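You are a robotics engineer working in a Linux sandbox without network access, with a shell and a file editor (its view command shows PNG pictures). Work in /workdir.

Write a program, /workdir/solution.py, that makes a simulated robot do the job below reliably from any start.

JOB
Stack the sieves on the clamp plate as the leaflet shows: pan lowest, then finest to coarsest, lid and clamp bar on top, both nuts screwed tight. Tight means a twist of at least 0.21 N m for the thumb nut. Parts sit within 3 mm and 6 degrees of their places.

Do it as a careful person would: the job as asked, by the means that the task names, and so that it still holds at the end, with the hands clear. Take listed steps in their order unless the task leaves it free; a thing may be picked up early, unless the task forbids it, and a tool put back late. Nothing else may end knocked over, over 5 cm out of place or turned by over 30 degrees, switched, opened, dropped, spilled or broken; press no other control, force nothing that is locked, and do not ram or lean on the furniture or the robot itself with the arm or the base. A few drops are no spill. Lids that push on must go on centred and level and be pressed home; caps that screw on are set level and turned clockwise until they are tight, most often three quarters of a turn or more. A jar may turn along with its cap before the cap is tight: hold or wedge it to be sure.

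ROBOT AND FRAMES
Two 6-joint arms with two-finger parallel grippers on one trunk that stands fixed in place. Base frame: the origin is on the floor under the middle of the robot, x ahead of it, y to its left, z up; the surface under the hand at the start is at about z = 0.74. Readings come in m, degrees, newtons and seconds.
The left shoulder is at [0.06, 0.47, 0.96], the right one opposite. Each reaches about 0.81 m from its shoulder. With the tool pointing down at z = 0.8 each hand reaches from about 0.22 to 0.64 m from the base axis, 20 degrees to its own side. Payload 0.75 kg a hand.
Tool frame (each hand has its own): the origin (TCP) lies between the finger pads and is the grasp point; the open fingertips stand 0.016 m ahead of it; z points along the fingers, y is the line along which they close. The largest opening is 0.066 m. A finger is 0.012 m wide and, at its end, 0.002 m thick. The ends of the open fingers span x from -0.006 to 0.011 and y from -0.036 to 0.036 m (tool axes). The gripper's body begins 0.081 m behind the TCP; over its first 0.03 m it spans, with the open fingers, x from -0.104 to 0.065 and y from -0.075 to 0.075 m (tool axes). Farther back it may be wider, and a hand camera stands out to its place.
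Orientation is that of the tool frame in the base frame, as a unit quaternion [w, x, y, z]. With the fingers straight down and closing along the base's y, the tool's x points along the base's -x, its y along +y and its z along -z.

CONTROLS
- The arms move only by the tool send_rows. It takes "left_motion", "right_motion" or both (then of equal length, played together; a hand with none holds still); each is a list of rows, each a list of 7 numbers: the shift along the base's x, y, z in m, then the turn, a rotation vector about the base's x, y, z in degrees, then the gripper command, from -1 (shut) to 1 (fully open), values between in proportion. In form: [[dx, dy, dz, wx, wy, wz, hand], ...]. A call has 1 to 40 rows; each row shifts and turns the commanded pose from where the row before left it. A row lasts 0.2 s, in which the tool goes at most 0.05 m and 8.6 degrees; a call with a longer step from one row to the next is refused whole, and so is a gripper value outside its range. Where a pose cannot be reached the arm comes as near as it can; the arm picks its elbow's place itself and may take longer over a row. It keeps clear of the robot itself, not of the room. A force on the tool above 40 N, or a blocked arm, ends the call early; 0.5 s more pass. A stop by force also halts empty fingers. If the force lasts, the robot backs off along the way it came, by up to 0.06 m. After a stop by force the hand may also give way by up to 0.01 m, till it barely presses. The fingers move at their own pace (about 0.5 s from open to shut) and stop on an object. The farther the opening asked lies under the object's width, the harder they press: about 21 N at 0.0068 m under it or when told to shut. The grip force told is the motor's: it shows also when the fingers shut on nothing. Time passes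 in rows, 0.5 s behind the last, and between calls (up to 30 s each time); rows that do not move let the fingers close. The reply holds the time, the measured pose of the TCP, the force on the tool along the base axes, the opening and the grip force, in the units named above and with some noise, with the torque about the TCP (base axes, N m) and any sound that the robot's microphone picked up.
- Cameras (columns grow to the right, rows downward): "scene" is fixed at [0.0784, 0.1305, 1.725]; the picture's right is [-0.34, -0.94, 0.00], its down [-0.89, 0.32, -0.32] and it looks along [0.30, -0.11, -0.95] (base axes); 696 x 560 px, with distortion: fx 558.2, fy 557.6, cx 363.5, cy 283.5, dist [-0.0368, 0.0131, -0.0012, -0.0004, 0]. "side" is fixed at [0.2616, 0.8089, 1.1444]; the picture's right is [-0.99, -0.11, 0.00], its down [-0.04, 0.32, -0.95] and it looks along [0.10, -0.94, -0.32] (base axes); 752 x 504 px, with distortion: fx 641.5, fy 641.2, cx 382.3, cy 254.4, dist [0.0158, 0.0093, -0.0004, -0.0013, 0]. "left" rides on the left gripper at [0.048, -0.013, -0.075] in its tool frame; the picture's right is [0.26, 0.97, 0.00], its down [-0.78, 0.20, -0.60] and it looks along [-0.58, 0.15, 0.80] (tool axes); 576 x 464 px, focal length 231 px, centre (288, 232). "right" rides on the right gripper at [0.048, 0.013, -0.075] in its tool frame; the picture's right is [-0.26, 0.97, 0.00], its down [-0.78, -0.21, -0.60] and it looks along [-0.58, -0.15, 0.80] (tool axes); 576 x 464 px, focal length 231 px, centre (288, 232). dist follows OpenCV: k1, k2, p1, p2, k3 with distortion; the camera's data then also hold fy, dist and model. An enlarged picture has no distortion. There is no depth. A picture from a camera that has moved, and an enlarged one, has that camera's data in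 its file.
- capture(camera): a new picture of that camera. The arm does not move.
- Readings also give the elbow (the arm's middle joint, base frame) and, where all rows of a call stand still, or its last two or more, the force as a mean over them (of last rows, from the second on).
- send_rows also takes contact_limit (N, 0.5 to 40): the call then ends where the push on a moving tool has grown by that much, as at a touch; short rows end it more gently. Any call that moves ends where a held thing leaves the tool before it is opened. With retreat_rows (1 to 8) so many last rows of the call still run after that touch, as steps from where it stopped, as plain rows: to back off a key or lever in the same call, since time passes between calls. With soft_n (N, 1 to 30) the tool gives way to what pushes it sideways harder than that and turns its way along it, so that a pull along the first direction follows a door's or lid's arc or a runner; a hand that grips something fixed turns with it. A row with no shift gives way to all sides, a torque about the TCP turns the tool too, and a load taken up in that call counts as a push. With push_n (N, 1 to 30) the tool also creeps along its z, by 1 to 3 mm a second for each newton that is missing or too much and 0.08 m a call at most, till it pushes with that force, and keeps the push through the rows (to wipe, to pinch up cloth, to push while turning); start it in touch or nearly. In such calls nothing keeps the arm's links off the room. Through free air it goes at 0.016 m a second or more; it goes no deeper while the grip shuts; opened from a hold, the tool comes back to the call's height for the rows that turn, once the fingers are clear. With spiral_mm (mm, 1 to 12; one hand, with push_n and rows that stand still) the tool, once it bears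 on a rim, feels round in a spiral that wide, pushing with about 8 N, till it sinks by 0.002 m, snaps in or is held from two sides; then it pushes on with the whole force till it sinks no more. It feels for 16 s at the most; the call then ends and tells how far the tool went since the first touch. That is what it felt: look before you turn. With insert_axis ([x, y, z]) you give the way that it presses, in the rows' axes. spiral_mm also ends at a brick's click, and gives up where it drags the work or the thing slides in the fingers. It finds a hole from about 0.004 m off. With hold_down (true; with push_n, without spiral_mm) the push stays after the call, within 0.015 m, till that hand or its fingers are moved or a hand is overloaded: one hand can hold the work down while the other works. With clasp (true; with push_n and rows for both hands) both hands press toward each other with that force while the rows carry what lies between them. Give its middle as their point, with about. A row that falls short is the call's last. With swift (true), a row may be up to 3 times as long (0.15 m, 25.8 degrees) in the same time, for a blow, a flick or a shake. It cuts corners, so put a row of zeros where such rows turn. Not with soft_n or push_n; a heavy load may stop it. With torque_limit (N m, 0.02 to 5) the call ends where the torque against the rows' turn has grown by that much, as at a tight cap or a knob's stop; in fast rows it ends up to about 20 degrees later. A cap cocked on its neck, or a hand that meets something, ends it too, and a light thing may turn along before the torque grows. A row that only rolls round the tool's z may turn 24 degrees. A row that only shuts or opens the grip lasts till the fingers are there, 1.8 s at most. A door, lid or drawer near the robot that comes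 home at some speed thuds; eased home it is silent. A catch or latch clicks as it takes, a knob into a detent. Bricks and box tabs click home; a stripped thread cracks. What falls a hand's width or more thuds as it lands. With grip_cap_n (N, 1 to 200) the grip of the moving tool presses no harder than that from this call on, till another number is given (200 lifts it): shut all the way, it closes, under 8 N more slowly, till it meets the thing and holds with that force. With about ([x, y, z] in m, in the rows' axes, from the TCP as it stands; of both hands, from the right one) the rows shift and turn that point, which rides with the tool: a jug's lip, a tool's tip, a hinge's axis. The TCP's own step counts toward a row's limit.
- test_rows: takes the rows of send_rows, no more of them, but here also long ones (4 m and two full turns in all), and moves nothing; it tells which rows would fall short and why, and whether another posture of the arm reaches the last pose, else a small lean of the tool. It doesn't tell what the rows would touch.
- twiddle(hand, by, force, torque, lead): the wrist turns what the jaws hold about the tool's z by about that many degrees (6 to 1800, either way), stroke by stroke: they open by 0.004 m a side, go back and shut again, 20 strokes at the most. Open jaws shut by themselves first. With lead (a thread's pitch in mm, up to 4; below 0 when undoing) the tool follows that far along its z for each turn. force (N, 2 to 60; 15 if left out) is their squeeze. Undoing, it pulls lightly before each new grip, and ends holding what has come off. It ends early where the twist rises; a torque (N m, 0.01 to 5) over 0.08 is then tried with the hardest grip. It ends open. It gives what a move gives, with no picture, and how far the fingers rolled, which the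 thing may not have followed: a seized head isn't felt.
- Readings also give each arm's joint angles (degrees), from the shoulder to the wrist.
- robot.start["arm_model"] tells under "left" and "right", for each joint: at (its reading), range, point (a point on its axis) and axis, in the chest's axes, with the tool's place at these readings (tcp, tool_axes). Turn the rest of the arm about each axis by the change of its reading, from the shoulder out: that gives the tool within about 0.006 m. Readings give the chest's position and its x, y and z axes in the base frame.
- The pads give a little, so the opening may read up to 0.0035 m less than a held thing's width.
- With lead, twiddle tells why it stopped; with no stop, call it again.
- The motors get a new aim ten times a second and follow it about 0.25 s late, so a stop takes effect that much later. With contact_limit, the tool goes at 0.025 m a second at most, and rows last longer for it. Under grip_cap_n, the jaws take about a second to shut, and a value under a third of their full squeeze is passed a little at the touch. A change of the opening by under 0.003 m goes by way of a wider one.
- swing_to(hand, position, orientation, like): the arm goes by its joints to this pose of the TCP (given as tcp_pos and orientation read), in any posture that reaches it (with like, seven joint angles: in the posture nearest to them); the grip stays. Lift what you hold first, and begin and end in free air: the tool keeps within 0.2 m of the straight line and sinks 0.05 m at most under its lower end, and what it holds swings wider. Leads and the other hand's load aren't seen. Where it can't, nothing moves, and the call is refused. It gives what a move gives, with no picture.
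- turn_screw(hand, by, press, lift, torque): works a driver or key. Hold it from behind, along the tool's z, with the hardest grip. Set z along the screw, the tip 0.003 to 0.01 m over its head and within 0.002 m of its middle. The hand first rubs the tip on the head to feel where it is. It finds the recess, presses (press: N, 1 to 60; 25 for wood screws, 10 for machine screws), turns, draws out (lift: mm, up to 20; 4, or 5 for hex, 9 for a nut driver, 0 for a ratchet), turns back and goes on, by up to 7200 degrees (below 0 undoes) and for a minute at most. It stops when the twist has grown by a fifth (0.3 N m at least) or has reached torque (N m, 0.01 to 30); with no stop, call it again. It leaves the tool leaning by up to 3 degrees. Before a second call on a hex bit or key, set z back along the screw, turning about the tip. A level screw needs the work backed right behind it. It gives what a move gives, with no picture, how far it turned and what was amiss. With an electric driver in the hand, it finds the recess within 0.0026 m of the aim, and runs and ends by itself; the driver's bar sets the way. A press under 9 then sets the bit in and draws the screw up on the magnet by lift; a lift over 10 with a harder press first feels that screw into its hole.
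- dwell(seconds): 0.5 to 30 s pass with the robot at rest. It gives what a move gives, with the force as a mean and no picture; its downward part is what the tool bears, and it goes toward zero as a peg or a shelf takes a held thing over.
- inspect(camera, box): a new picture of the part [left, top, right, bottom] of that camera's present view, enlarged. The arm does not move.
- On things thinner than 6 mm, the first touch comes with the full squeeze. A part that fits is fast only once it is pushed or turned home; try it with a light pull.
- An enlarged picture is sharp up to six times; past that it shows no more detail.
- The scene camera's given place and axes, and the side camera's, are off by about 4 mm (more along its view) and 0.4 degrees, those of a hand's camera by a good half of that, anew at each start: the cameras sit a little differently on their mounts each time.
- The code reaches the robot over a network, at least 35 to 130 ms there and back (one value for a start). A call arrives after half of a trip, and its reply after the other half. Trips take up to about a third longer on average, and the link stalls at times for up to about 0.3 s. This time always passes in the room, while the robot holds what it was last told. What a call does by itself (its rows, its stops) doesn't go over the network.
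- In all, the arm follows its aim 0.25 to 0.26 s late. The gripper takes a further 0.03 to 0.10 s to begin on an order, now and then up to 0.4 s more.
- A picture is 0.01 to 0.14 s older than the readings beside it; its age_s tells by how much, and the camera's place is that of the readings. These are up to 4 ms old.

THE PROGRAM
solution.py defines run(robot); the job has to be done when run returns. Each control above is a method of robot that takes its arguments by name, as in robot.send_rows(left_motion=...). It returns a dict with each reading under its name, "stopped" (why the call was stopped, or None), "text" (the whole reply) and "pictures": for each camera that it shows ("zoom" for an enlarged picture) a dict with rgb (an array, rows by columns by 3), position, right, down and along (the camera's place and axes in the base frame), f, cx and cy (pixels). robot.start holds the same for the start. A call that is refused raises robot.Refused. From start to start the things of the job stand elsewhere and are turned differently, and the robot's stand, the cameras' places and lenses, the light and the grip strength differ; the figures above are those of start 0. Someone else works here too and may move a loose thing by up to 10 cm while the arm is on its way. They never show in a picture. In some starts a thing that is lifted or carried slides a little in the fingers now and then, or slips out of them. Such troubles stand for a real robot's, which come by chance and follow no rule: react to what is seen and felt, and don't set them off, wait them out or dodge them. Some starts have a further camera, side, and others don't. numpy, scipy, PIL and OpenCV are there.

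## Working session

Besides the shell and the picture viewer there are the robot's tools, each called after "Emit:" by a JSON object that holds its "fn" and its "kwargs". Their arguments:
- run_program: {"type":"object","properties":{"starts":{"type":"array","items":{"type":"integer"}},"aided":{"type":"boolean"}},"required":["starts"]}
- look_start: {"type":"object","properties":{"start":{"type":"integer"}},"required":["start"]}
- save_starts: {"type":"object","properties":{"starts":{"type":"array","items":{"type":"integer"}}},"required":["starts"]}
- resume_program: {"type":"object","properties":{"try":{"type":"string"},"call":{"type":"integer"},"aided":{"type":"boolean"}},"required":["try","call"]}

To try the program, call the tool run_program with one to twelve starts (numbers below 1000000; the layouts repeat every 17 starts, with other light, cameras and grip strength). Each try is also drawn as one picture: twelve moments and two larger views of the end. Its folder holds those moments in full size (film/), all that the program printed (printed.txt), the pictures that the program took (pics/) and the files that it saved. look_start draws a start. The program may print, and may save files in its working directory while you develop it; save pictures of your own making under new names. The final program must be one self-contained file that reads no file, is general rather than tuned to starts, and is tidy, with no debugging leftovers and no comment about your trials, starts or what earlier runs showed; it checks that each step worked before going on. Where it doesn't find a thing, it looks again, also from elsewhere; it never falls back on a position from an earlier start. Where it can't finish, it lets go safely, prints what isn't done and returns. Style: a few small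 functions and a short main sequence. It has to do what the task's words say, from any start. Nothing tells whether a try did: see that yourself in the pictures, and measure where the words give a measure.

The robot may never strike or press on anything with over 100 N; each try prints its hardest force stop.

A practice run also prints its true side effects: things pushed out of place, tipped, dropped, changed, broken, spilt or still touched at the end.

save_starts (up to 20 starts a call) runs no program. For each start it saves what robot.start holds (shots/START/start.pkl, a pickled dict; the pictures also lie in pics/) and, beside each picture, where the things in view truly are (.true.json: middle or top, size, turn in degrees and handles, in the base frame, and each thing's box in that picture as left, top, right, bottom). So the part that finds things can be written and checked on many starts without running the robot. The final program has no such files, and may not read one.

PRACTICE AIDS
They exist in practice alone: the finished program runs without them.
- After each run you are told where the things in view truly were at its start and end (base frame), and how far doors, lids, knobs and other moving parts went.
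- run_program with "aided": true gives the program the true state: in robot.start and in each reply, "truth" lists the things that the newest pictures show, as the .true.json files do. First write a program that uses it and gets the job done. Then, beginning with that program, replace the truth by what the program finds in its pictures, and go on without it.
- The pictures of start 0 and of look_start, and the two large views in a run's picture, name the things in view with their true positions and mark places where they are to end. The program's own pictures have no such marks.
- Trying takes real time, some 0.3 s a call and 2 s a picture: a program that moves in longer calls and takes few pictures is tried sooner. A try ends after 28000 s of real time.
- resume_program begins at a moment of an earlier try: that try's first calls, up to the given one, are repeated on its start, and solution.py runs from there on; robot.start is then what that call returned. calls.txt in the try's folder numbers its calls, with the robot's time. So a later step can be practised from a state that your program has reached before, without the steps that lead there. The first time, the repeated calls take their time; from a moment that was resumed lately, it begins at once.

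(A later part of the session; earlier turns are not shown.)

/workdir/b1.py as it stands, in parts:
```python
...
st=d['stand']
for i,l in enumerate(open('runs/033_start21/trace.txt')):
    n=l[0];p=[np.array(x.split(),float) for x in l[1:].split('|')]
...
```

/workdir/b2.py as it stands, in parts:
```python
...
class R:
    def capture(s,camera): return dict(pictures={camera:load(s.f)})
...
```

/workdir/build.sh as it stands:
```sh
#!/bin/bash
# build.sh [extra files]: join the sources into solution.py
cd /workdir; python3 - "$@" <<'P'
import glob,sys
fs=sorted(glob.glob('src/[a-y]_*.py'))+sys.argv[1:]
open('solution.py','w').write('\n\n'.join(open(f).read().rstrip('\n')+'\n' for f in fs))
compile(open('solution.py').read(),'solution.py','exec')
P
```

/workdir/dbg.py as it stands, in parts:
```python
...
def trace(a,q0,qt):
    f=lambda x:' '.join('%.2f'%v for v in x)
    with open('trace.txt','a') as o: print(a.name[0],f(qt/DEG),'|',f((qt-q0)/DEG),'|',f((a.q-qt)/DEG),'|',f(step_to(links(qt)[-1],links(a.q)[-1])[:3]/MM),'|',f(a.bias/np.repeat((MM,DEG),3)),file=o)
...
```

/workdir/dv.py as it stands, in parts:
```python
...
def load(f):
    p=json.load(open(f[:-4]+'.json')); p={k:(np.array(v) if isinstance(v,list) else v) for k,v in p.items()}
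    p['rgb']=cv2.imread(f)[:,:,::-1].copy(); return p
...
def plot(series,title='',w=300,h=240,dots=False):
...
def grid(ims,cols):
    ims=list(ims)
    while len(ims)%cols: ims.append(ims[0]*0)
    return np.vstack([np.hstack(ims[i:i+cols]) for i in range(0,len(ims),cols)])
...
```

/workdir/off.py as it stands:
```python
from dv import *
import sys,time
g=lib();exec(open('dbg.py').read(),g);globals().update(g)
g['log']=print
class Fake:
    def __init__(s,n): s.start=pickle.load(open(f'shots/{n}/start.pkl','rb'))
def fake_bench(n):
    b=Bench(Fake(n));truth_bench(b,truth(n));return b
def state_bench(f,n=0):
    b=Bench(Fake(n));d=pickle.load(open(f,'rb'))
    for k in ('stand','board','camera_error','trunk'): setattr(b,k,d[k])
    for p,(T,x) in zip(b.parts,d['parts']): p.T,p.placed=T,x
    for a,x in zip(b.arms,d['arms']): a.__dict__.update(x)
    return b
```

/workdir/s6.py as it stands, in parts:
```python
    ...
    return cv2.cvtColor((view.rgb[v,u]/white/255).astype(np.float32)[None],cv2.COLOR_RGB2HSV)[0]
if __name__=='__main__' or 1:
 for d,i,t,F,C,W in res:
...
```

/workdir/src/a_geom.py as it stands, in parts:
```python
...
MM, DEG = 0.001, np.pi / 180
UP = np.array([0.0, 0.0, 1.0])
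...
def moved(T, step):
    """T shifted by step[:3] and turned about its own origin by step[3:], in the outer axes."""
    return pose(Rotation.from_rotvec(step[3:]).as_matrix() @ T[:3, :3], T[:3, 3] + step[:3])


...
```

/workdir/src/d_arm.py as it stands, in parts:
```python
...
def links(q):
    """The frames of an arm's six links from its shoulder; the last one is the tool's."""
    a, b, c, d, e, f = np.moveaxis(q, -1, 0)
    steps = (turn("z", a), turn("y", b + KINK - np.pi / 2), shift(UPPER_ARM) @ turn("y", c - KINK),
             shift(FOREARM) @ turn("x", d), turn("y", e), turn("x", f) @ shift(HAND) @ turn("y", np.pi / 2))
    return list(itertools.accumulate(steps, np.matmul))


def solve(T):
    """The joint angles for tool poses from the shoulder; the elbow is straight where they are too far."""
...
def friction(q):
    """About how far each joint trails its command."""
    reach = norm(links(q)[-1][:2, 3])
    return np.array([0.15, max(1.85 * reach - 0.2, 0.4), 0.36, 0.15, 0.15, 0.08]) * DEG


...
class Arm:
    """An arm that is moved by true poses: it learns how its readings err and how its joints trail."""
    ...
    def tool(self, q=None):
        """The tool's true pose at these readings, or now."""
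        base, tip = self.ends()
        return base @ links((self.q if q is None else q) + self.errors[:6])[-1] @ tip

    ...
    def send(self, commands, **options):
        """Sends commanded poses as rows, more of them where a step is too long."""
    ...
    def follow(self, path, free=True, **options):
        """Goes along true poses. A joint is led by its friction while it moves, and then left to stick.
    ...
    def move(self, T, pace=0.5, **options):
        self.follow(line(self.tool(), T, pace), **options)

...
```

View /workdir/runs/034_start21/film.png

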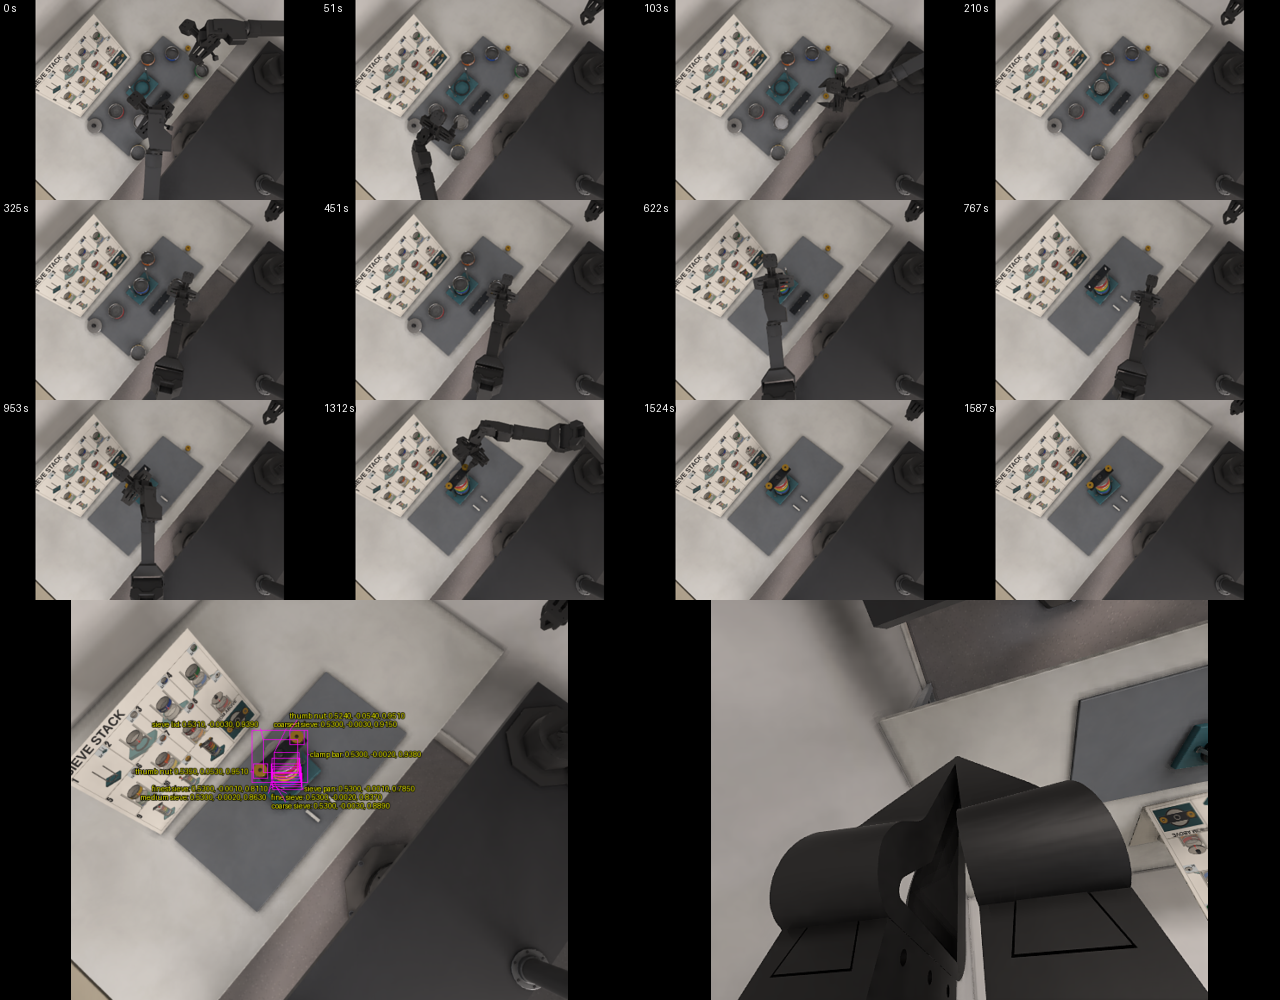

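```bash
cd /workdir && cat > b3.py <<'E'
from off import *
def read(f,name):
    out=[]
    for l in open(f):
        if l[0]!=name: continue
        qt,dq,miss,_,bias=[np.array(x.split(),float) for x in l[1:].split('|')]
        qt,dq,miss=qt*DEG,dq*DEG,miss*DEG;bias=bias*np.repeat((MM,DEG),3)
        s=np.sign(dq)*(abs(dq)>.035*DEG)
        cmd=solve(moved(links(qt+s*friction(qt))[-1],bias))
        out.append((qt+miss,dq+miss,cmd-qt-miss,s,dq))
    return np.array(out)
def grav(q):
    F=links(q);h=F[5][:3,3]-.1*F[5][:3,2];e=F[2][:3,3];w=F[3][:3,3]
    tq=lambda i,ax,p:np.cross(p-F[i][:3,3],-UP)@F[i][:3,ax]
    return np.array([0,tq(1,1,h)+.5*tq(1,1,(e+w)/2)+.8*tq(1,1,e*.6),tq(2,1,h)+.5*tq(2,1,(e+w)/2),tq(3,0,h),tq(4,1,h),tq(5,2,h-.03*F[5][:3,0])])
if __name__=='__main__':
  ims=[]
  for f,n in (('runs/033_start21/trace.txt','l'),('runs/033_start21/trace.txt','r'),('runs/033_start29/trace.txt','r'),('runs/034_start21/trace.txt','r')):
    D=read(f,n);G=np.array([grav(q) for q in D[:,0]])
    for j in range(6):
        x=G[:,j] if j else D[:,0,0];y=np.clip(D[:,2,j]/DEG,-3.5,1.5);m=D[:,1,j]/DEG;s=D[:,3,j]
        sel=[(m>1.5)&(s>0),(m<-1.5)&(s<0),(m>.05)&(m<1.5)&(s>0),(m<-.05)&(m>-1.5)&(s<0),(abs(m)<=.05)&(s!=0)]
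        ims.append(plot([(x[k],y[k]) for k in sel],f'{n}{j}',dots=True))
  cv2.imwrite('v/p.png',grid(ims,6))
E
python3 b3.py
```

```text
(no output)
```

View /workdir/v/p.png

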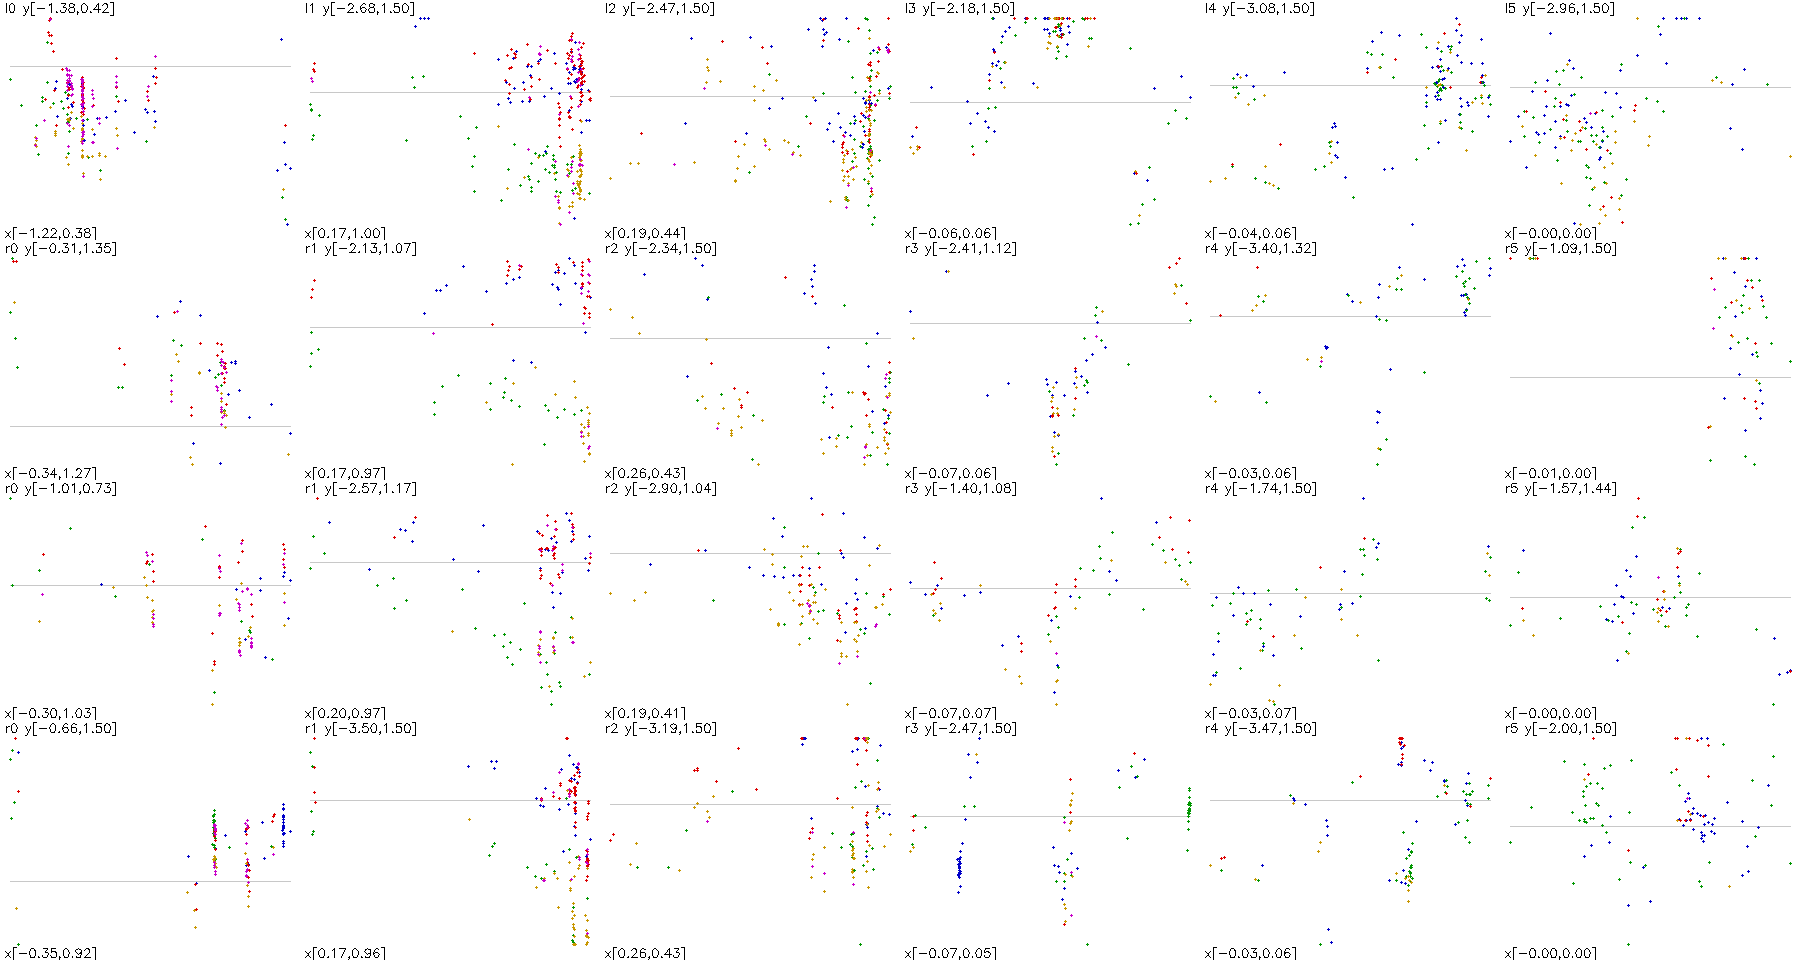

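```bash
cd /workdir && cat > b4.py <<'E'
from b3 import *
from scipy.optimize import least_squares
def read2(f,name):
    Q=[];C=[];S=[];M=[]
    for l in open(f):
        if l[0]!=name: continue
        qt,dq,miss,_,bias=[np.array(x.split(),float) for x in l[1:].split('|')]
        qt,dq,miss=qt*DEG,dq*DEG,miss*DEG;bias=bias*np.repeat((MM,DEG),3)
        s=np.sign(dq)*(abs(dq)>.035*DEG)
        C.append(moved(links(qt+s*friction(qt))[-1],bias));Q.append(qt+miss);S.append(s);M.append(dq+miss)
    return map(np.array,(Q,C,S,M))
ims=[]
for f,n in (('runs/033_start21/trace.txt','l'),('runs/033_start21/trace.txt','r'),('runs/033_start29/trace.txt','r')):
    Q,C,S,M=read2(f,n);G=np.array([grav(q) for q in Q]);ok=M*S>.06*DEG
    def res(x):
        c=C.copy();c[:,:3,:3]=Rotation.from_rotvec(x[3:6]*DEG).as_matrix()@c[:,:3,:3];c[:,:3,3]+=x[:3]*MM
        return (solve(c)-Q)/DEG-x[6:12]-x[12:18]*G-S*(x[18:24]+x[24:30]*abs(G))
    r=least_squares(lambda x:np.r_[res(x)[ok],x*.003],np.zeros(30),loss='soft_l1',f_scale=.1)
    print(f,n,len(Q));print(r.x.reshape(5,6));e=res(r.x);print('mad',[round(np.median(abs(e[ok[:,j],j])),2) for j in range(6)])
    for j in range(6):
        x=np.arange(len(Q));y=np.clip(e[:,j],-1.5,1.5);m=M[:,j]/DEG;s=S[:,j]
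        sel=[(m>1.5)&(s>0),(m<-1.5)&(s<0),(m>.05)&(m<1.5)&(s>0),(m<-.05)&(m>-1.5)&(s<0)]
        ims.append(plot([(x[k],y[k]) for k in sel],f'{n}{j}',dots=True))
cv2.imwrite('v/p.png',grid(ims,6))
E
python3 b4.py
```

```text
runs/033_start21/trace.txt l 319
[[   1.99    2.17    6.17   -0.15   -0.62   -1.46]
 [   0.05    0.52    0.26    0.51   -0.48    0.97]
 [  -0.     -2.22   -0.78    3.57    6.38 -133.22]
 [   0.16    0.39    0.5     0.15    0.26    0.31]
 [  -0.      0.58   -0.71    0.35   -3.59  -55.89]]
mad [np.float64(0.14), np.float64(0.22), np.float64(0.29), np.float64(0.31), np.float64(0.24), np.float64(0.3)]
runs/033_start21/trace.txt r 123
[[   1.71   -1.81    6.68    0.34   -0.64    0.95]
 [  -0.02    0.32    1.79   -0.47   -0.38   -0.81]
 [   0.     -1.91   -5.93   10.11    9.85 -159.55]
 [   0.11    0.28    1.38    0.14    0.32    0.1 ]
 [   0.      0.76   -2.86    0.67   -6.9    -9.16]]
mad [np.float64(0.17), np.float64(0.17), np.float64(0.32), np.float64(0.25), np.float64(0.22), np.float64(0.25)]
runs/033_start29/trace.txt r 139
[[ -1.06   1.12   2.57   0.04  -0.45   0.81]
 [  0.07   0.04   1.64  -0.27  -0.44  -0.56]
 [  0.    -1.47  -5.37   3.45  13.35 -87.46]
 [  0.16   0.1    0.39   0.07   0.14   0.08]
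 [  0.     0.97  -0.41   2.77   2.17   5.7 ]]
mad [np.float64(0.13), np.float64(0.18), np.float64(0.31), np.float64(0.15), np.float64(0.25), np.float64(0.33)]
```

View /workdir/v/p.png

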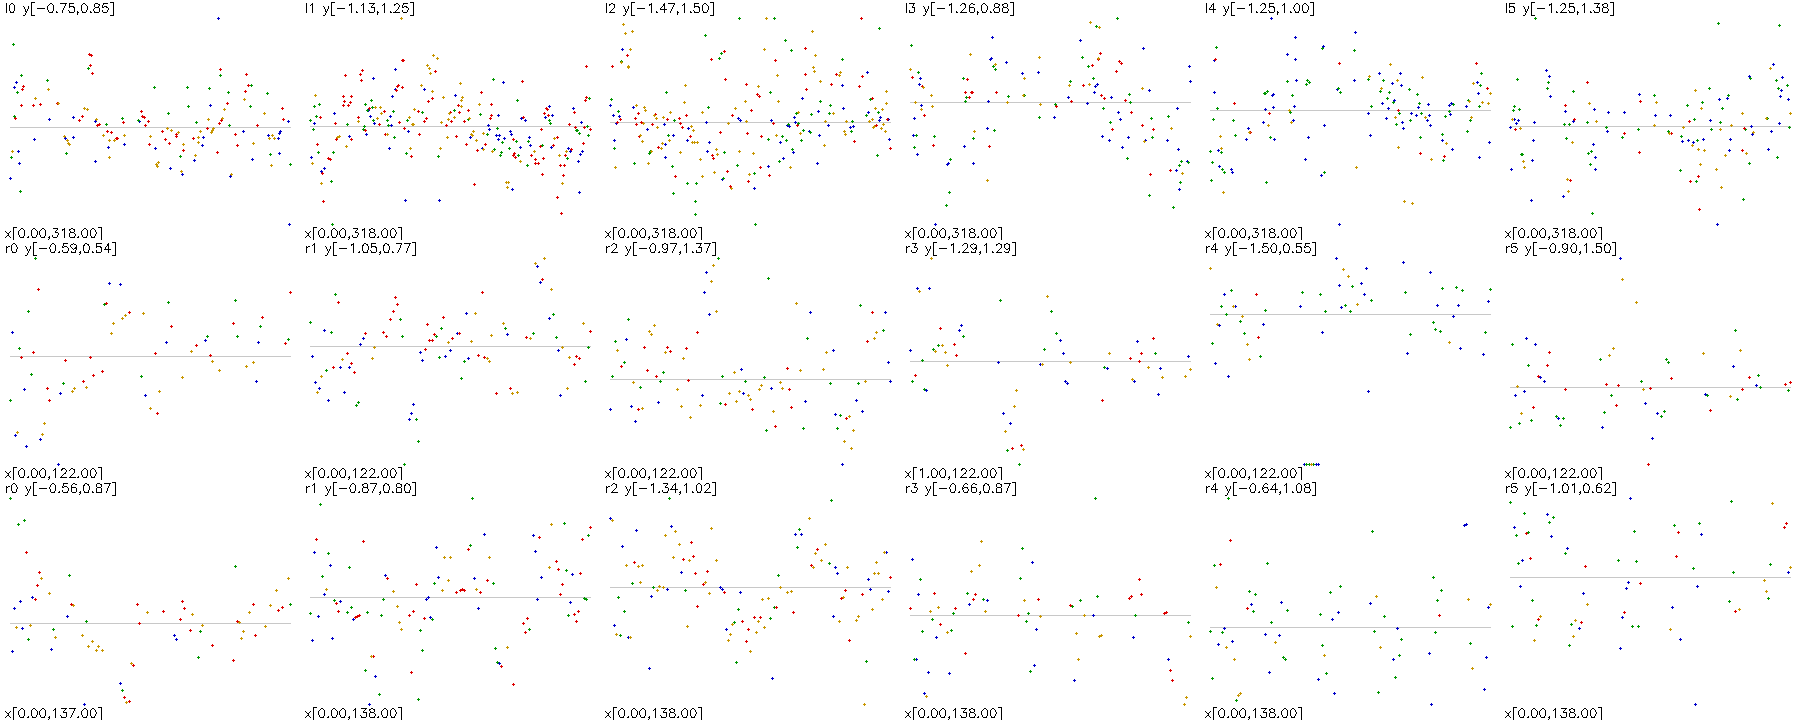

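```bash
cd /workdir && cat > t9.py <<'E'
def run(robot):
    a=Arm(robot,'left');rec=[]
    a.move(a.parking,pace=1.5)
    a.follow(a.tool(np.linspace(a.q,np.array([-30,40,38,-3,62,-4])*DEG,14)))
    for i in range(15):
        r=robot.dwell(seconds=.5);rec.append({k:v for k,v in r.items() if k.startswith('left')})
    for i in range(5):
        r=robot.capture(camera='left');p=r['pictures']['left'];rec.append({**{k:v for k,v in r.items() if k.startswith('left')},'cam':[p[k] for k in('position','right','down','along')]})
    pickle.dump(rec,open('rec.pkl','wb'))
E
./build.sh dbg.py t9.py
```

```text
(no output)
```

Emit:
{"fn": "run_program", "kwargs": {"starts": [4], "aided": true}}

```text
start 4: the program ran to its end; ended at 27 s after 22 calls; force stops 0; side effects: none; picture: runs/035_start4/film.png
truly, at the start (base frame, m): sieve pan middle [0.422, 0.145, 0.766], turned -90.0 degrees; finest sieve middle [0.537, -0.245, 0.766], turned -90.0 degrees; fine sieve middle [0.354, -0.271, 0.765], turned 36.0 degrees; medium sieve middle [0.335, 0.269, 0.762], turned -151.0 degrees; coarse sieve middle [0.621, -0.14, 0.766], turned -105.0 degrees; coarsest sieve middle [0.557, 0.184, 0.766], turned -175.0 degrees; sieve lid middle [0.596, 0.312, 0.764], turned 97.0 degrees; clamp bar middle [0.412, 0.005, 0.763], turned -90.0 degrees; thumb nut middle [0.494, -0.334, 0.748], turned 13.0 degrees; thumb nut middle [0.332, -0.112, 0.748], turned -178.0 degrees; sieve kit board middle [0.507, 0.005, 0.749], turned -90.0 degrees; sieve clamp plate middle [0.537, 0.005, 0.851], turned -90.0 degrees
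truly, at the end (base frame, m): sieve pan middle [0.422, 0.145, 0.766], turned -90.0 degrees; finest sieve middle [0.537, -0.245, 0.766], turned -90.0 degrees; fine sieve middle [0.354, -0.271, 0.765], turned 36.0 degrees; medium sieve middle [0.335, 0.269, 0.762], turned -151.0 degrees; coarse sieve middle [0.621, -0.14, 0.766], turned -105.0 degrees; coarsest sieve middle [0.557, 0.184, 0.766], turned -175.0 degrees; sieve lid middle [0.596, 0.312, 0.764], turned 97.0 degrees; clamp bar middle [0.412, 0.005, 0.763], turned -90.0 degrees; thumb nut middle [0.494, -0.334, 0.748], turned 13.0 degrees; thumb nut middle [0.332, -0.112, 0.748], turned -178.0 degrees; sieve leaflet middle [0.795, 0.125, 0.873], turned -87.0 degrees; sieve clamp plate middle [0.537, 0.005, 0.851], turned -90.0 degrees; sieve kit board middle [0.507, 0.005, 0.749], turned -90.0 degrees
```

```bash
cd /workdir && python3 -c "
import pickle,glob,numpy as np
for r in pickle.load(open(glob.glob('runs/035*/rec.pkl')[0],'rb'))[5:]: print([r.get('left_'+k) for k in ('tcp_pos','orientation','joint angles')],np.array(r.get('cam',0)).round(5).tolist())
"
```

```text
[[0.6297, 0.1322, 1.0528], [0.312, 0.214, 0.918, -0.122], [29.8, 41.5, 0.0, 36.4, 3.2, 63.1, 3.1]] 0
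[[0.6297, 0.1323, 1.0527], [0.312, 0.214, 0.918, -0.122], [29.8, 41.5, 0.0, 36.4, 3.2, 63.1, 3.1]] 0
[[0.6298, 0.1323, 1.0526], [0.312, 0.214, 0.918, -0.122], [29.8, 41.5, 0.0, 36.4, 3.2, 63.1, 3.1]] 0
[[0.6298, 0.1323, 1.0525], [0.312, 0.214, 0.918, -0.122], [29.8, 41.5, 0.0, 36.4, 3.2, 63.1, 3.1]] 0
[[0.6298, 0.1324, 1.0524], [0.312, 0.214, 0.918, -0.122], [29.8, 41.6, 0.0, 36.4, 3.2, 63.1, 3.1]] 0
[[0.6299, 0.1322, 1.0522], [0.312, 0.214, 0.918, -0.122], [29.8, 41.6, 0.0, 36.4, 3.2, 63.1, 3.1]] 0
[[0.6299, 0.1323, 1.0521], [0.312, 0.213, 0.918, -0.121], [29.8, 41.6, 0.0, 36.4, 3.2, 63.1, 3.1]] 0
[[0.6299, 0.1323, 1.0521], [0.312, 0.213, 0.918, -0.121], [29.8, 41.6, 0.0, 36.4, 3.2, 63.1, 3.1]] 0
[[0.63, 0.1323, 1.052], [0.312, 0.213, 0.918, -0.121], [29.8, 41.6, 0.0, 36.4, 3.2, 63.1, 3.1]] 0
[[0.63, 0.1324, 1.0519], [0.312, 0.213, 0.918, -0.121], [29.8, 41.6, 0.0, 36.4, 3.2, 63.1, 3.1]] 0
[None, None, None] [[0.5505, 0.1632, 1.0809], [0.2693, 0.9312, -0.246], [0.341, 0.1466, 0.9285], [0.9007, -0.3339, -0.278]]
[None, None, None] [[0.5505, 0.1632, 1.0809], [0.2693, 0.9312, -0.246], [0.341, 0.1466, 0.9285], [0.9007, -0.3339, -0.278]]
[None, None, None] [[0.5505, 0.1632, 1.0809], [0.2693, 0.9312, -0.2459], [0.341, 0.1466, 0.9285], [0.9007, -0.3339, -0.278]]
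[None, None, None] [[0.5505, 0.1632, 1.0809], [0.2692, 0.9312, -0.2459], [0.341, 0.1466, 0.9285], [0.9007, -0.3339, -0.278]]
[None, None, None] [[0.5505, 0.1632, 1.0809], [0.2692, 0.9312, -0.2459], [0.341, 0.1466, 0.9285], [0.9007, -0.3339, -0.278]]
```

```bash
cd /workdir && cat > t9.py <<'E'
def run(robot):
    a=Arm(robot,'left');rec=[]
    a.move(a.parking,pace=1.5)
    q0=np.array([-30,40,42,-3,62,-4.])
    a.follow(a.tool(np.linspace(a.q,q0*DEG,14)))
    def to(tag,*qs):
        a.send(links(np.array(qs)*DEG)[-1]);rec.append((tag,np.array(qs[-1]),a.q/DEG,a.reply['left_joint angles'],a.reply['time_s']))
    for j in (0,1,2,4):
        for d in np.r_[np.arange(1,9),np.arange(7,-9,-1),np.arange(-7,1)]*(.1,.25,.2,0,.12)[j]:
            to(j,q0+d*np.eye(6)[j])
    for i in range(8): to(6,q0+5,q0+3,q0+1,q0,q0)
    for i in range(8): to(7,q0+.05,q0+.05,q0)
    pickle.dump(rec,open('rec.pkl','wb'))
E
./build.sh dbg.py t9.py
```

```text
(no output)
```

Emit:
{"fn": "run_program", "kwargs": {"starts": [4], "aided": true}}

```text
start 4: the program ran to its end; ended at 145 s after 146 calls; force stops 0; side effects: none; picture: runs/036_start4/film.png
truly, at the start (base frame, m): sieve pan middle [0.422, 0.145, 0.766], turned -90.0 degrees; finest sieve middle [0.537, -0.245, 0.766], turned -90.0 degrees; fine sieve middle [0.354, -0.271, 0.765], turned 36.0 degrees; medium sieve middle [0.335, 0.269, 0.762], turned -151.0 degrees; coarse sieve middle [0.621, -0.14, 0.766], turned -105.0 degrees; coarsest sieve middle [0.557, 0.184, 0.766], turned -175.0 degrees; sieve lid middle [0.596, 0.312, 0.764], turned 97.0 degrees; clamp bar middle [0.412, 0.005, 0.763], turned -90.0 degrees; thumb nut middle [0.494, -0.334, 0.748], turned 13.0 degrees; thumb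 nut middle [0.332, -0.112, 0.748], turned -178.0 degrees; sieve kit board middle [0.507, 0.005, 0.749], turned -90.0 degrees; sieve clamp plate middle [0.537, 0.005, 0.851], turned -90.0 degrees
truly, at the end (base frame, m): sieve pan middle [0.422, 0.145, 0.766], turned -90.0 degrees; finest sieve middle [0.537, -0.245, 0.766], turned -90.0 degrees; fine sieve middle [0.354, -0.271, 0.765], turned 36.0 degrees; medium sieve middle [0.335, 0.269, 0.762], turned -151.0 degrees; coarse sieve middle [0.621, -0.14, 0.766], turned -105.0 degrees; coarsest sieve middle [0.557, 0.184, 0.766], turned -175.0 degrees; sieve lid middle [0.596, 0.312, 0.764], turned 97.0 degrees; clamp bar middle [0.412, 0.005, 0.763], turned -90.0 degrees; thumb nut middle [0.494, -0.334, 0.748], turned 13.0 degrees; thumb nut middle [0.332, -0.112, 0.748], turned -178.0 degrees; sieve leaflet middle [0.795, 0.125, 0.873], turned -87.0 degrees; sieve clamp plate middle [0.537, 0.005, 0.851], turned -90.0 degrees; sieve kit board middle [0.507, 0.005, 0.749], turned -90.0 degrees
```

```bash
cd /workdir && cat > b5.py <<'E'
from dv import *
import sys
R=pickle.load(open(glob.glob(f'runs/{sys.argv[1]}*/rec.pkl')[0],'rb'))
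C=np.array([r[1] for r in R]);Q=np.array([r[2] for r in R]);A=np.array([r[3] for r in R])[:,[0,1,3,4,5,6]]*(-1,1,1,-1,1,-1)
x=np.arange(len(R))
cv2.imwrite('v/p.png',grid([plot([(x,C[:,j]),(x,Q[:,j]),(x,A[:,j])],str(j),w=800,h=300) for j in range(6)],2))
E
python3 b5.py 036
```

```text
(no output)
```

View /workdir/v/p.png

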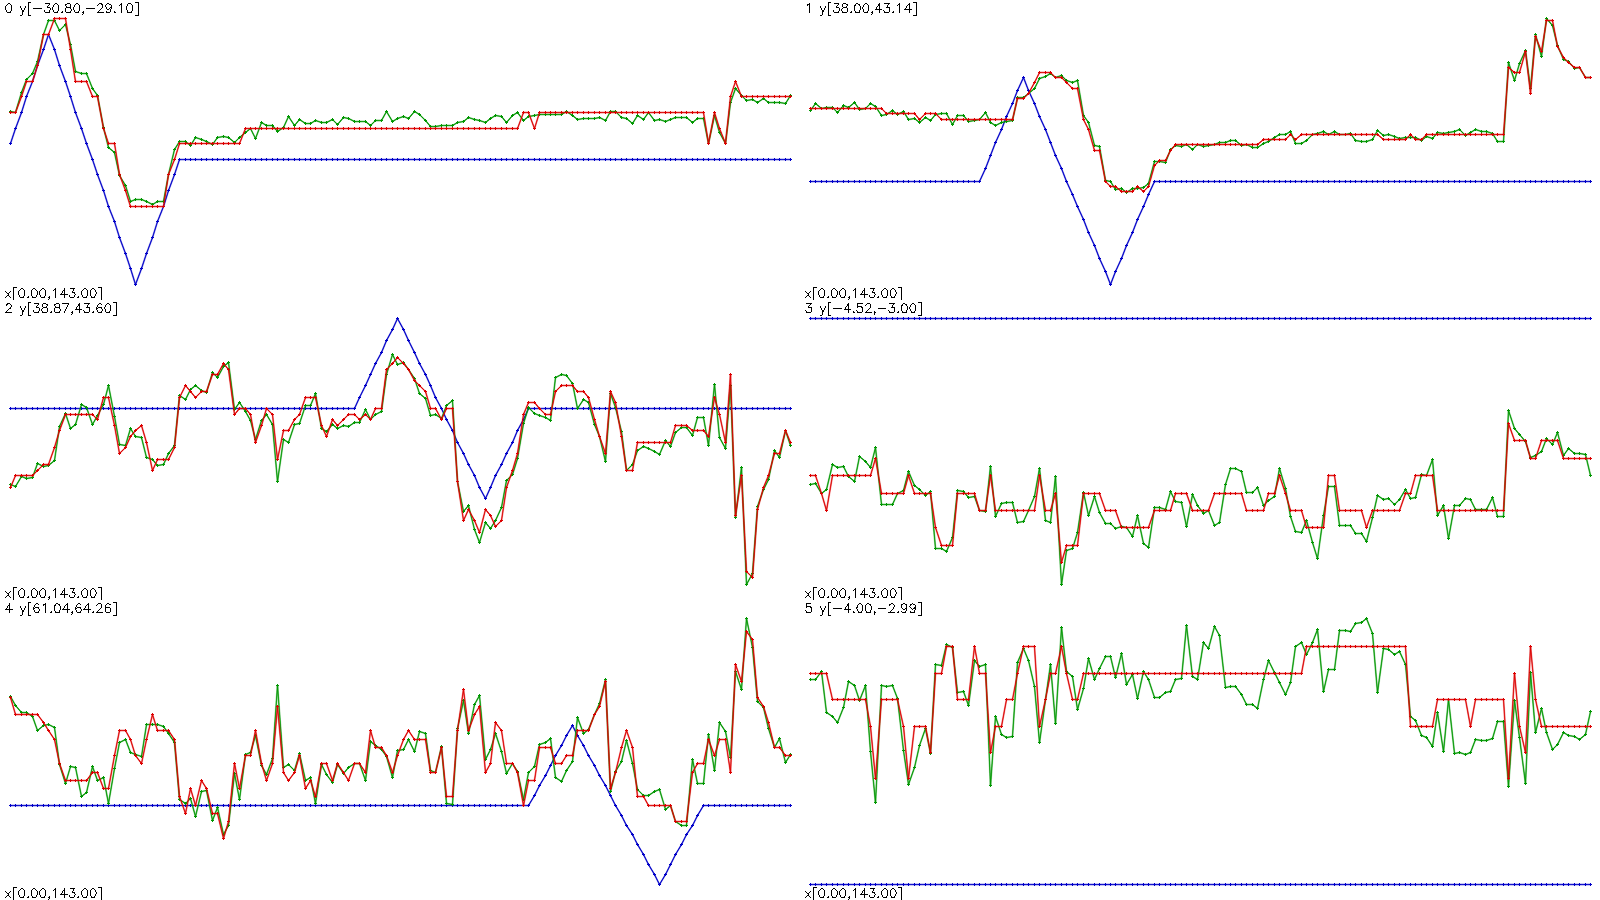

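```bash
cd /workdir && sed -n 505,522p runs/034_start21/calls.txt | awk '{printf "%s %.1f; ",$4,$2-p; p=$2}'; echo; python3 - <<'E'
import numpy as np
np.set_printoptions(suppress=True,linewidth=200,precision=1)
L=open('/workdir/runs/034_start21/trace.txt').read().split('\n')[:-1]
k=0
for i,l in enumerate(L):
    p=[np.array(x.split(),float) for x in l[1:].split('|')]
    if l[0]=='r' and abs(p[0][3])>20 and i>len(L)-48: print(i,p[0],p[1][[3,5]],'miss',p[3],p[2][3:],'bias',p[4])
E
```

```text
send_rows 810.1; send_rows 1.2; send_rows 2.0; inspect 0.1; send_rows 5.3; capture 0.1; inspect 0.1; send_rows 2.3; inspect 0.0; send_rows 3.4; send_rows 1.9; send_rows 5.0; send_rows 1.0; send_rows 4.0; send_rows 1.7; send_rows 5.1; send_rows 1.2; send_rows 4.0; 
339 [ 50.6  45.5  43.4 -29.1  70.   58.5] [-58.8 117.7] miss [-0.8  0.2 -4.3] [-1.5 -0.3  1.2] bias [-3.6  2.  15.9  0.3 -2.1 -0.6]
340 [ 33.   44.   45.9  29.6  67.2 -58.7] [  60.5 -118.6] miss [-0.3  1.   0.8] [-0.1  0.2  0. ] bias [-3.6  2.  15.9  0.3 -2.1 -0.6]
341 [ 50.6  45.5  43.4 -29.1  70.   58.5] [-58.5 116.8] miss [ 1.  -0.  -0.3] [-2.  -0.7  1.6] bias [-3.3  1.1 15.2  0.3 -1.9 -0.8]
342 [ 33.   44.   46.   29.6  67.1 -58.7] [  60.8 -118.7] miss [ 0.4 -0.1  3.4] [-0.1 -0.1  0.5] bias [-3.3  1.1 15.2  0.3 -1.9 -0.8]
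343 [ 50.6  45.5  43.5 -29.1  70.   58.5] [-58.8 116.9] miss [ 1.3 -0.1  2.4] [-2.5 -1.6  1.8] bias [-3.7  1.2 12.1  0.2 -1.8 -0.4]
344 [ 33.   44.   46.   29.7  67.  -58.7] [  61.  -119.1] miss [-0.4 -0.9  1. ] [ 0.3  0.  -0.2] bias [-3.7  1.2 12.1  0.2 -1.8 -0.4]
345 [ 50.6  45.5  43.5 -29.1  69.9  58.6] [-59.1 117.5] miss [ 2.3  0.1 -1.8] [-2.4 -1.2  1.4] bias [-3.3  2.  11.2  0.  -1.9 -0.5]
346 [ 33.   44.   46.1  29.7  67.  -58.8] [  61.1 -118.8] miss [ 1.1  1.8 -4.4] [-0.1  0.5 -0.1] bias [-3.3  2.  11.2  0.  -1.9 -0.5]
347 [ 50.6  45.5  43.6 -29.1  69.9  58.6] [-58.7 117.3] miss [ 0.   0.2 -4.2] [-2.1 -1.2  1.6] bias [-4.3  0.4 15.1  0.2 -2.1 -0.8]
348 [ 33.   44.   46.1  29.7  67.  -58.8] [  61. -119.] miss [ 0.5 -2.5  0.8] [-0.1 -0.5  0.1] bias [-4.3  0.4 15.1  0.2 -2.1 -0.8]
349 [ 50.6  45.5  43.7 -29.2  69.8  58.6] [-58.7 117.7] miss [ 1.5  0.1 -1. ] [-2.2 -1.2  1.5] bias [-4.8  2.6 14.4  0.2 -2.  -0.4]
350 [ 33.   44.   46.3  29.7  66.9 -58.8] [  61.2 -119.1] miss [-0.5  0.9 -0.9] [-0.1 -0.1 -0.2] bias [-4.8  2.6 14.4  0.2 -2.  -0.4]
351 [ 50.6  45.5  43.8 -29.2  69.8  58.7] [-58.6 117.3] miss [ 0.5 -0.1  1.1] [-2.  -1.6  1.5] bias [-4.3  1.8 15.2  0.3 -1.9 -0.6]
352 [ 33.   44.   46.3  29.7  66.8 -58.9] [  60.9 -119.2] miss [ 0.5  0.5 -0.8] [ 0.3  0.4 -0.2] bias [-4.3  1.8 15.2  0.3 -1.9 -0.6]
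353 [ 50.6  45.5  43.8 -29.2  69.7  58.7] [-59.1 117.7] miss [ 1.6 -0.1 -0.6] [-2.5 -1.3  1.9] bias [-4.7  1.4 15.9  0.2 -2.  -0.8]
354 [ 33.   44.   46.4  29.7  66.8 -58.9] [  61.1 -119.6] miss [ 0.8 -0.1 -1.4] [-0.  -0.5  0.1] bias [-4.7  1.4 15.9  0.2 -2.  -0.8]
355 [ 50.6  45.5  43.9 -29.2  69.7  58.8] [-59.  117.7] miss [ 0.9 -0.3  0.3] [-2.2 -1.7  1.6] bias [-5.4  1.4 17.2  0.2 -1.9 -0.6]
356 [ 33.   44.   46.4  29.7  66.7 -58.9] [  61.  -119.2] miss [-1.   1.8 -1.1] [-0.   0.  -0.1] bias [-5.4  1.4 17.2  0.2 -1.9 -0.6]
357 [ 50.6  45.5  43.9 -29.2  69.6  58.8] [-58.8 117.6] miss [ 0.5 -0.1 -0.7] [-2.5 -1.8  1.8] bias [-4.5 -0.1 18.2  0.2 -1.9 -0.8]
358 [ 33.   44.   46.5  29.7  66.7 -58.9] [  61.  -119.4] miss [ 1.4 -1.9 -1. ] [ 0.1 -0.3 -0.3] bias [-4.5 -0.1 18.2  0.2 -1.9 -0.8]
359 [ 50.6  45.5  44.  -29.2  69.5  58.8] [-59.1 118. ] miss [ 1.2  0.2 -0.7] [-2.2 -0.4  1.4] bias [-5.7  1.6 19.   0.2 -1.8 -0.7]
360 [ 33.   44.   46.6  29.8  66.6 -59. ] [  61.1 -119.5] miss [-1.4  0.1  2.7] [0.3 0.5 0. ] bias [-5.7  1.6 19.   0.2 -1.8 -0.7]
361 [ 50.6  45.4  44.1 -29.2  69.5  58.9] [-59.2 117.8] miss [ 1.5 -0.1 -0.9] [-2.6 -1.1  1.7] bias [-4.4  1.5 16.6 -0.  -2.1 -0.8]
362 [ 33.   44.   46.7  29.8  66.5 -59. ] [  61.5 -119.5] miss [ 1.8 -0.5  1.1] [-0.1 -0.8 -0.1] bias [-4.4  1.5 16.6 -0.  -2.1 -0.8]
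363 [ 50.6  45.4  44.2 -29.2  69.4  58.9] [-59. 118.] miss [2.4 0.1 0.1] [-2.4 -1.1  1.4] bias [-6.   1.9 15.7 -0.2 -1.6 -0.5]
364 [ 33.   44.   46.7  29.8  66.5 -59. ] [  61.  -119.1] miss [ 0.2 -0.1 -7.8] [-0.3  0.3  0. ] bias [-6.   1.9 15.7 -0.2 -1.6 -0.5]
365 [ 33.   43.5  47.5  29.8  66.2 -59.2] [ 2.5 -7.6] miss [-4.8  1.8 14.4] [-0.4 -1.1  0.4] bias [-6.2  2.  20.   0.4 -2.  -0.6]
366 [ 32.7  26.8  74.1  32.2  56.5 -65.3] [ 3.  -6.7] miss [ 1.5 -0.6  4.6] [-0.7  0.1  1. ] bias [-1.9  0.4  7.  -0.1 -0.9 -0.4]
```

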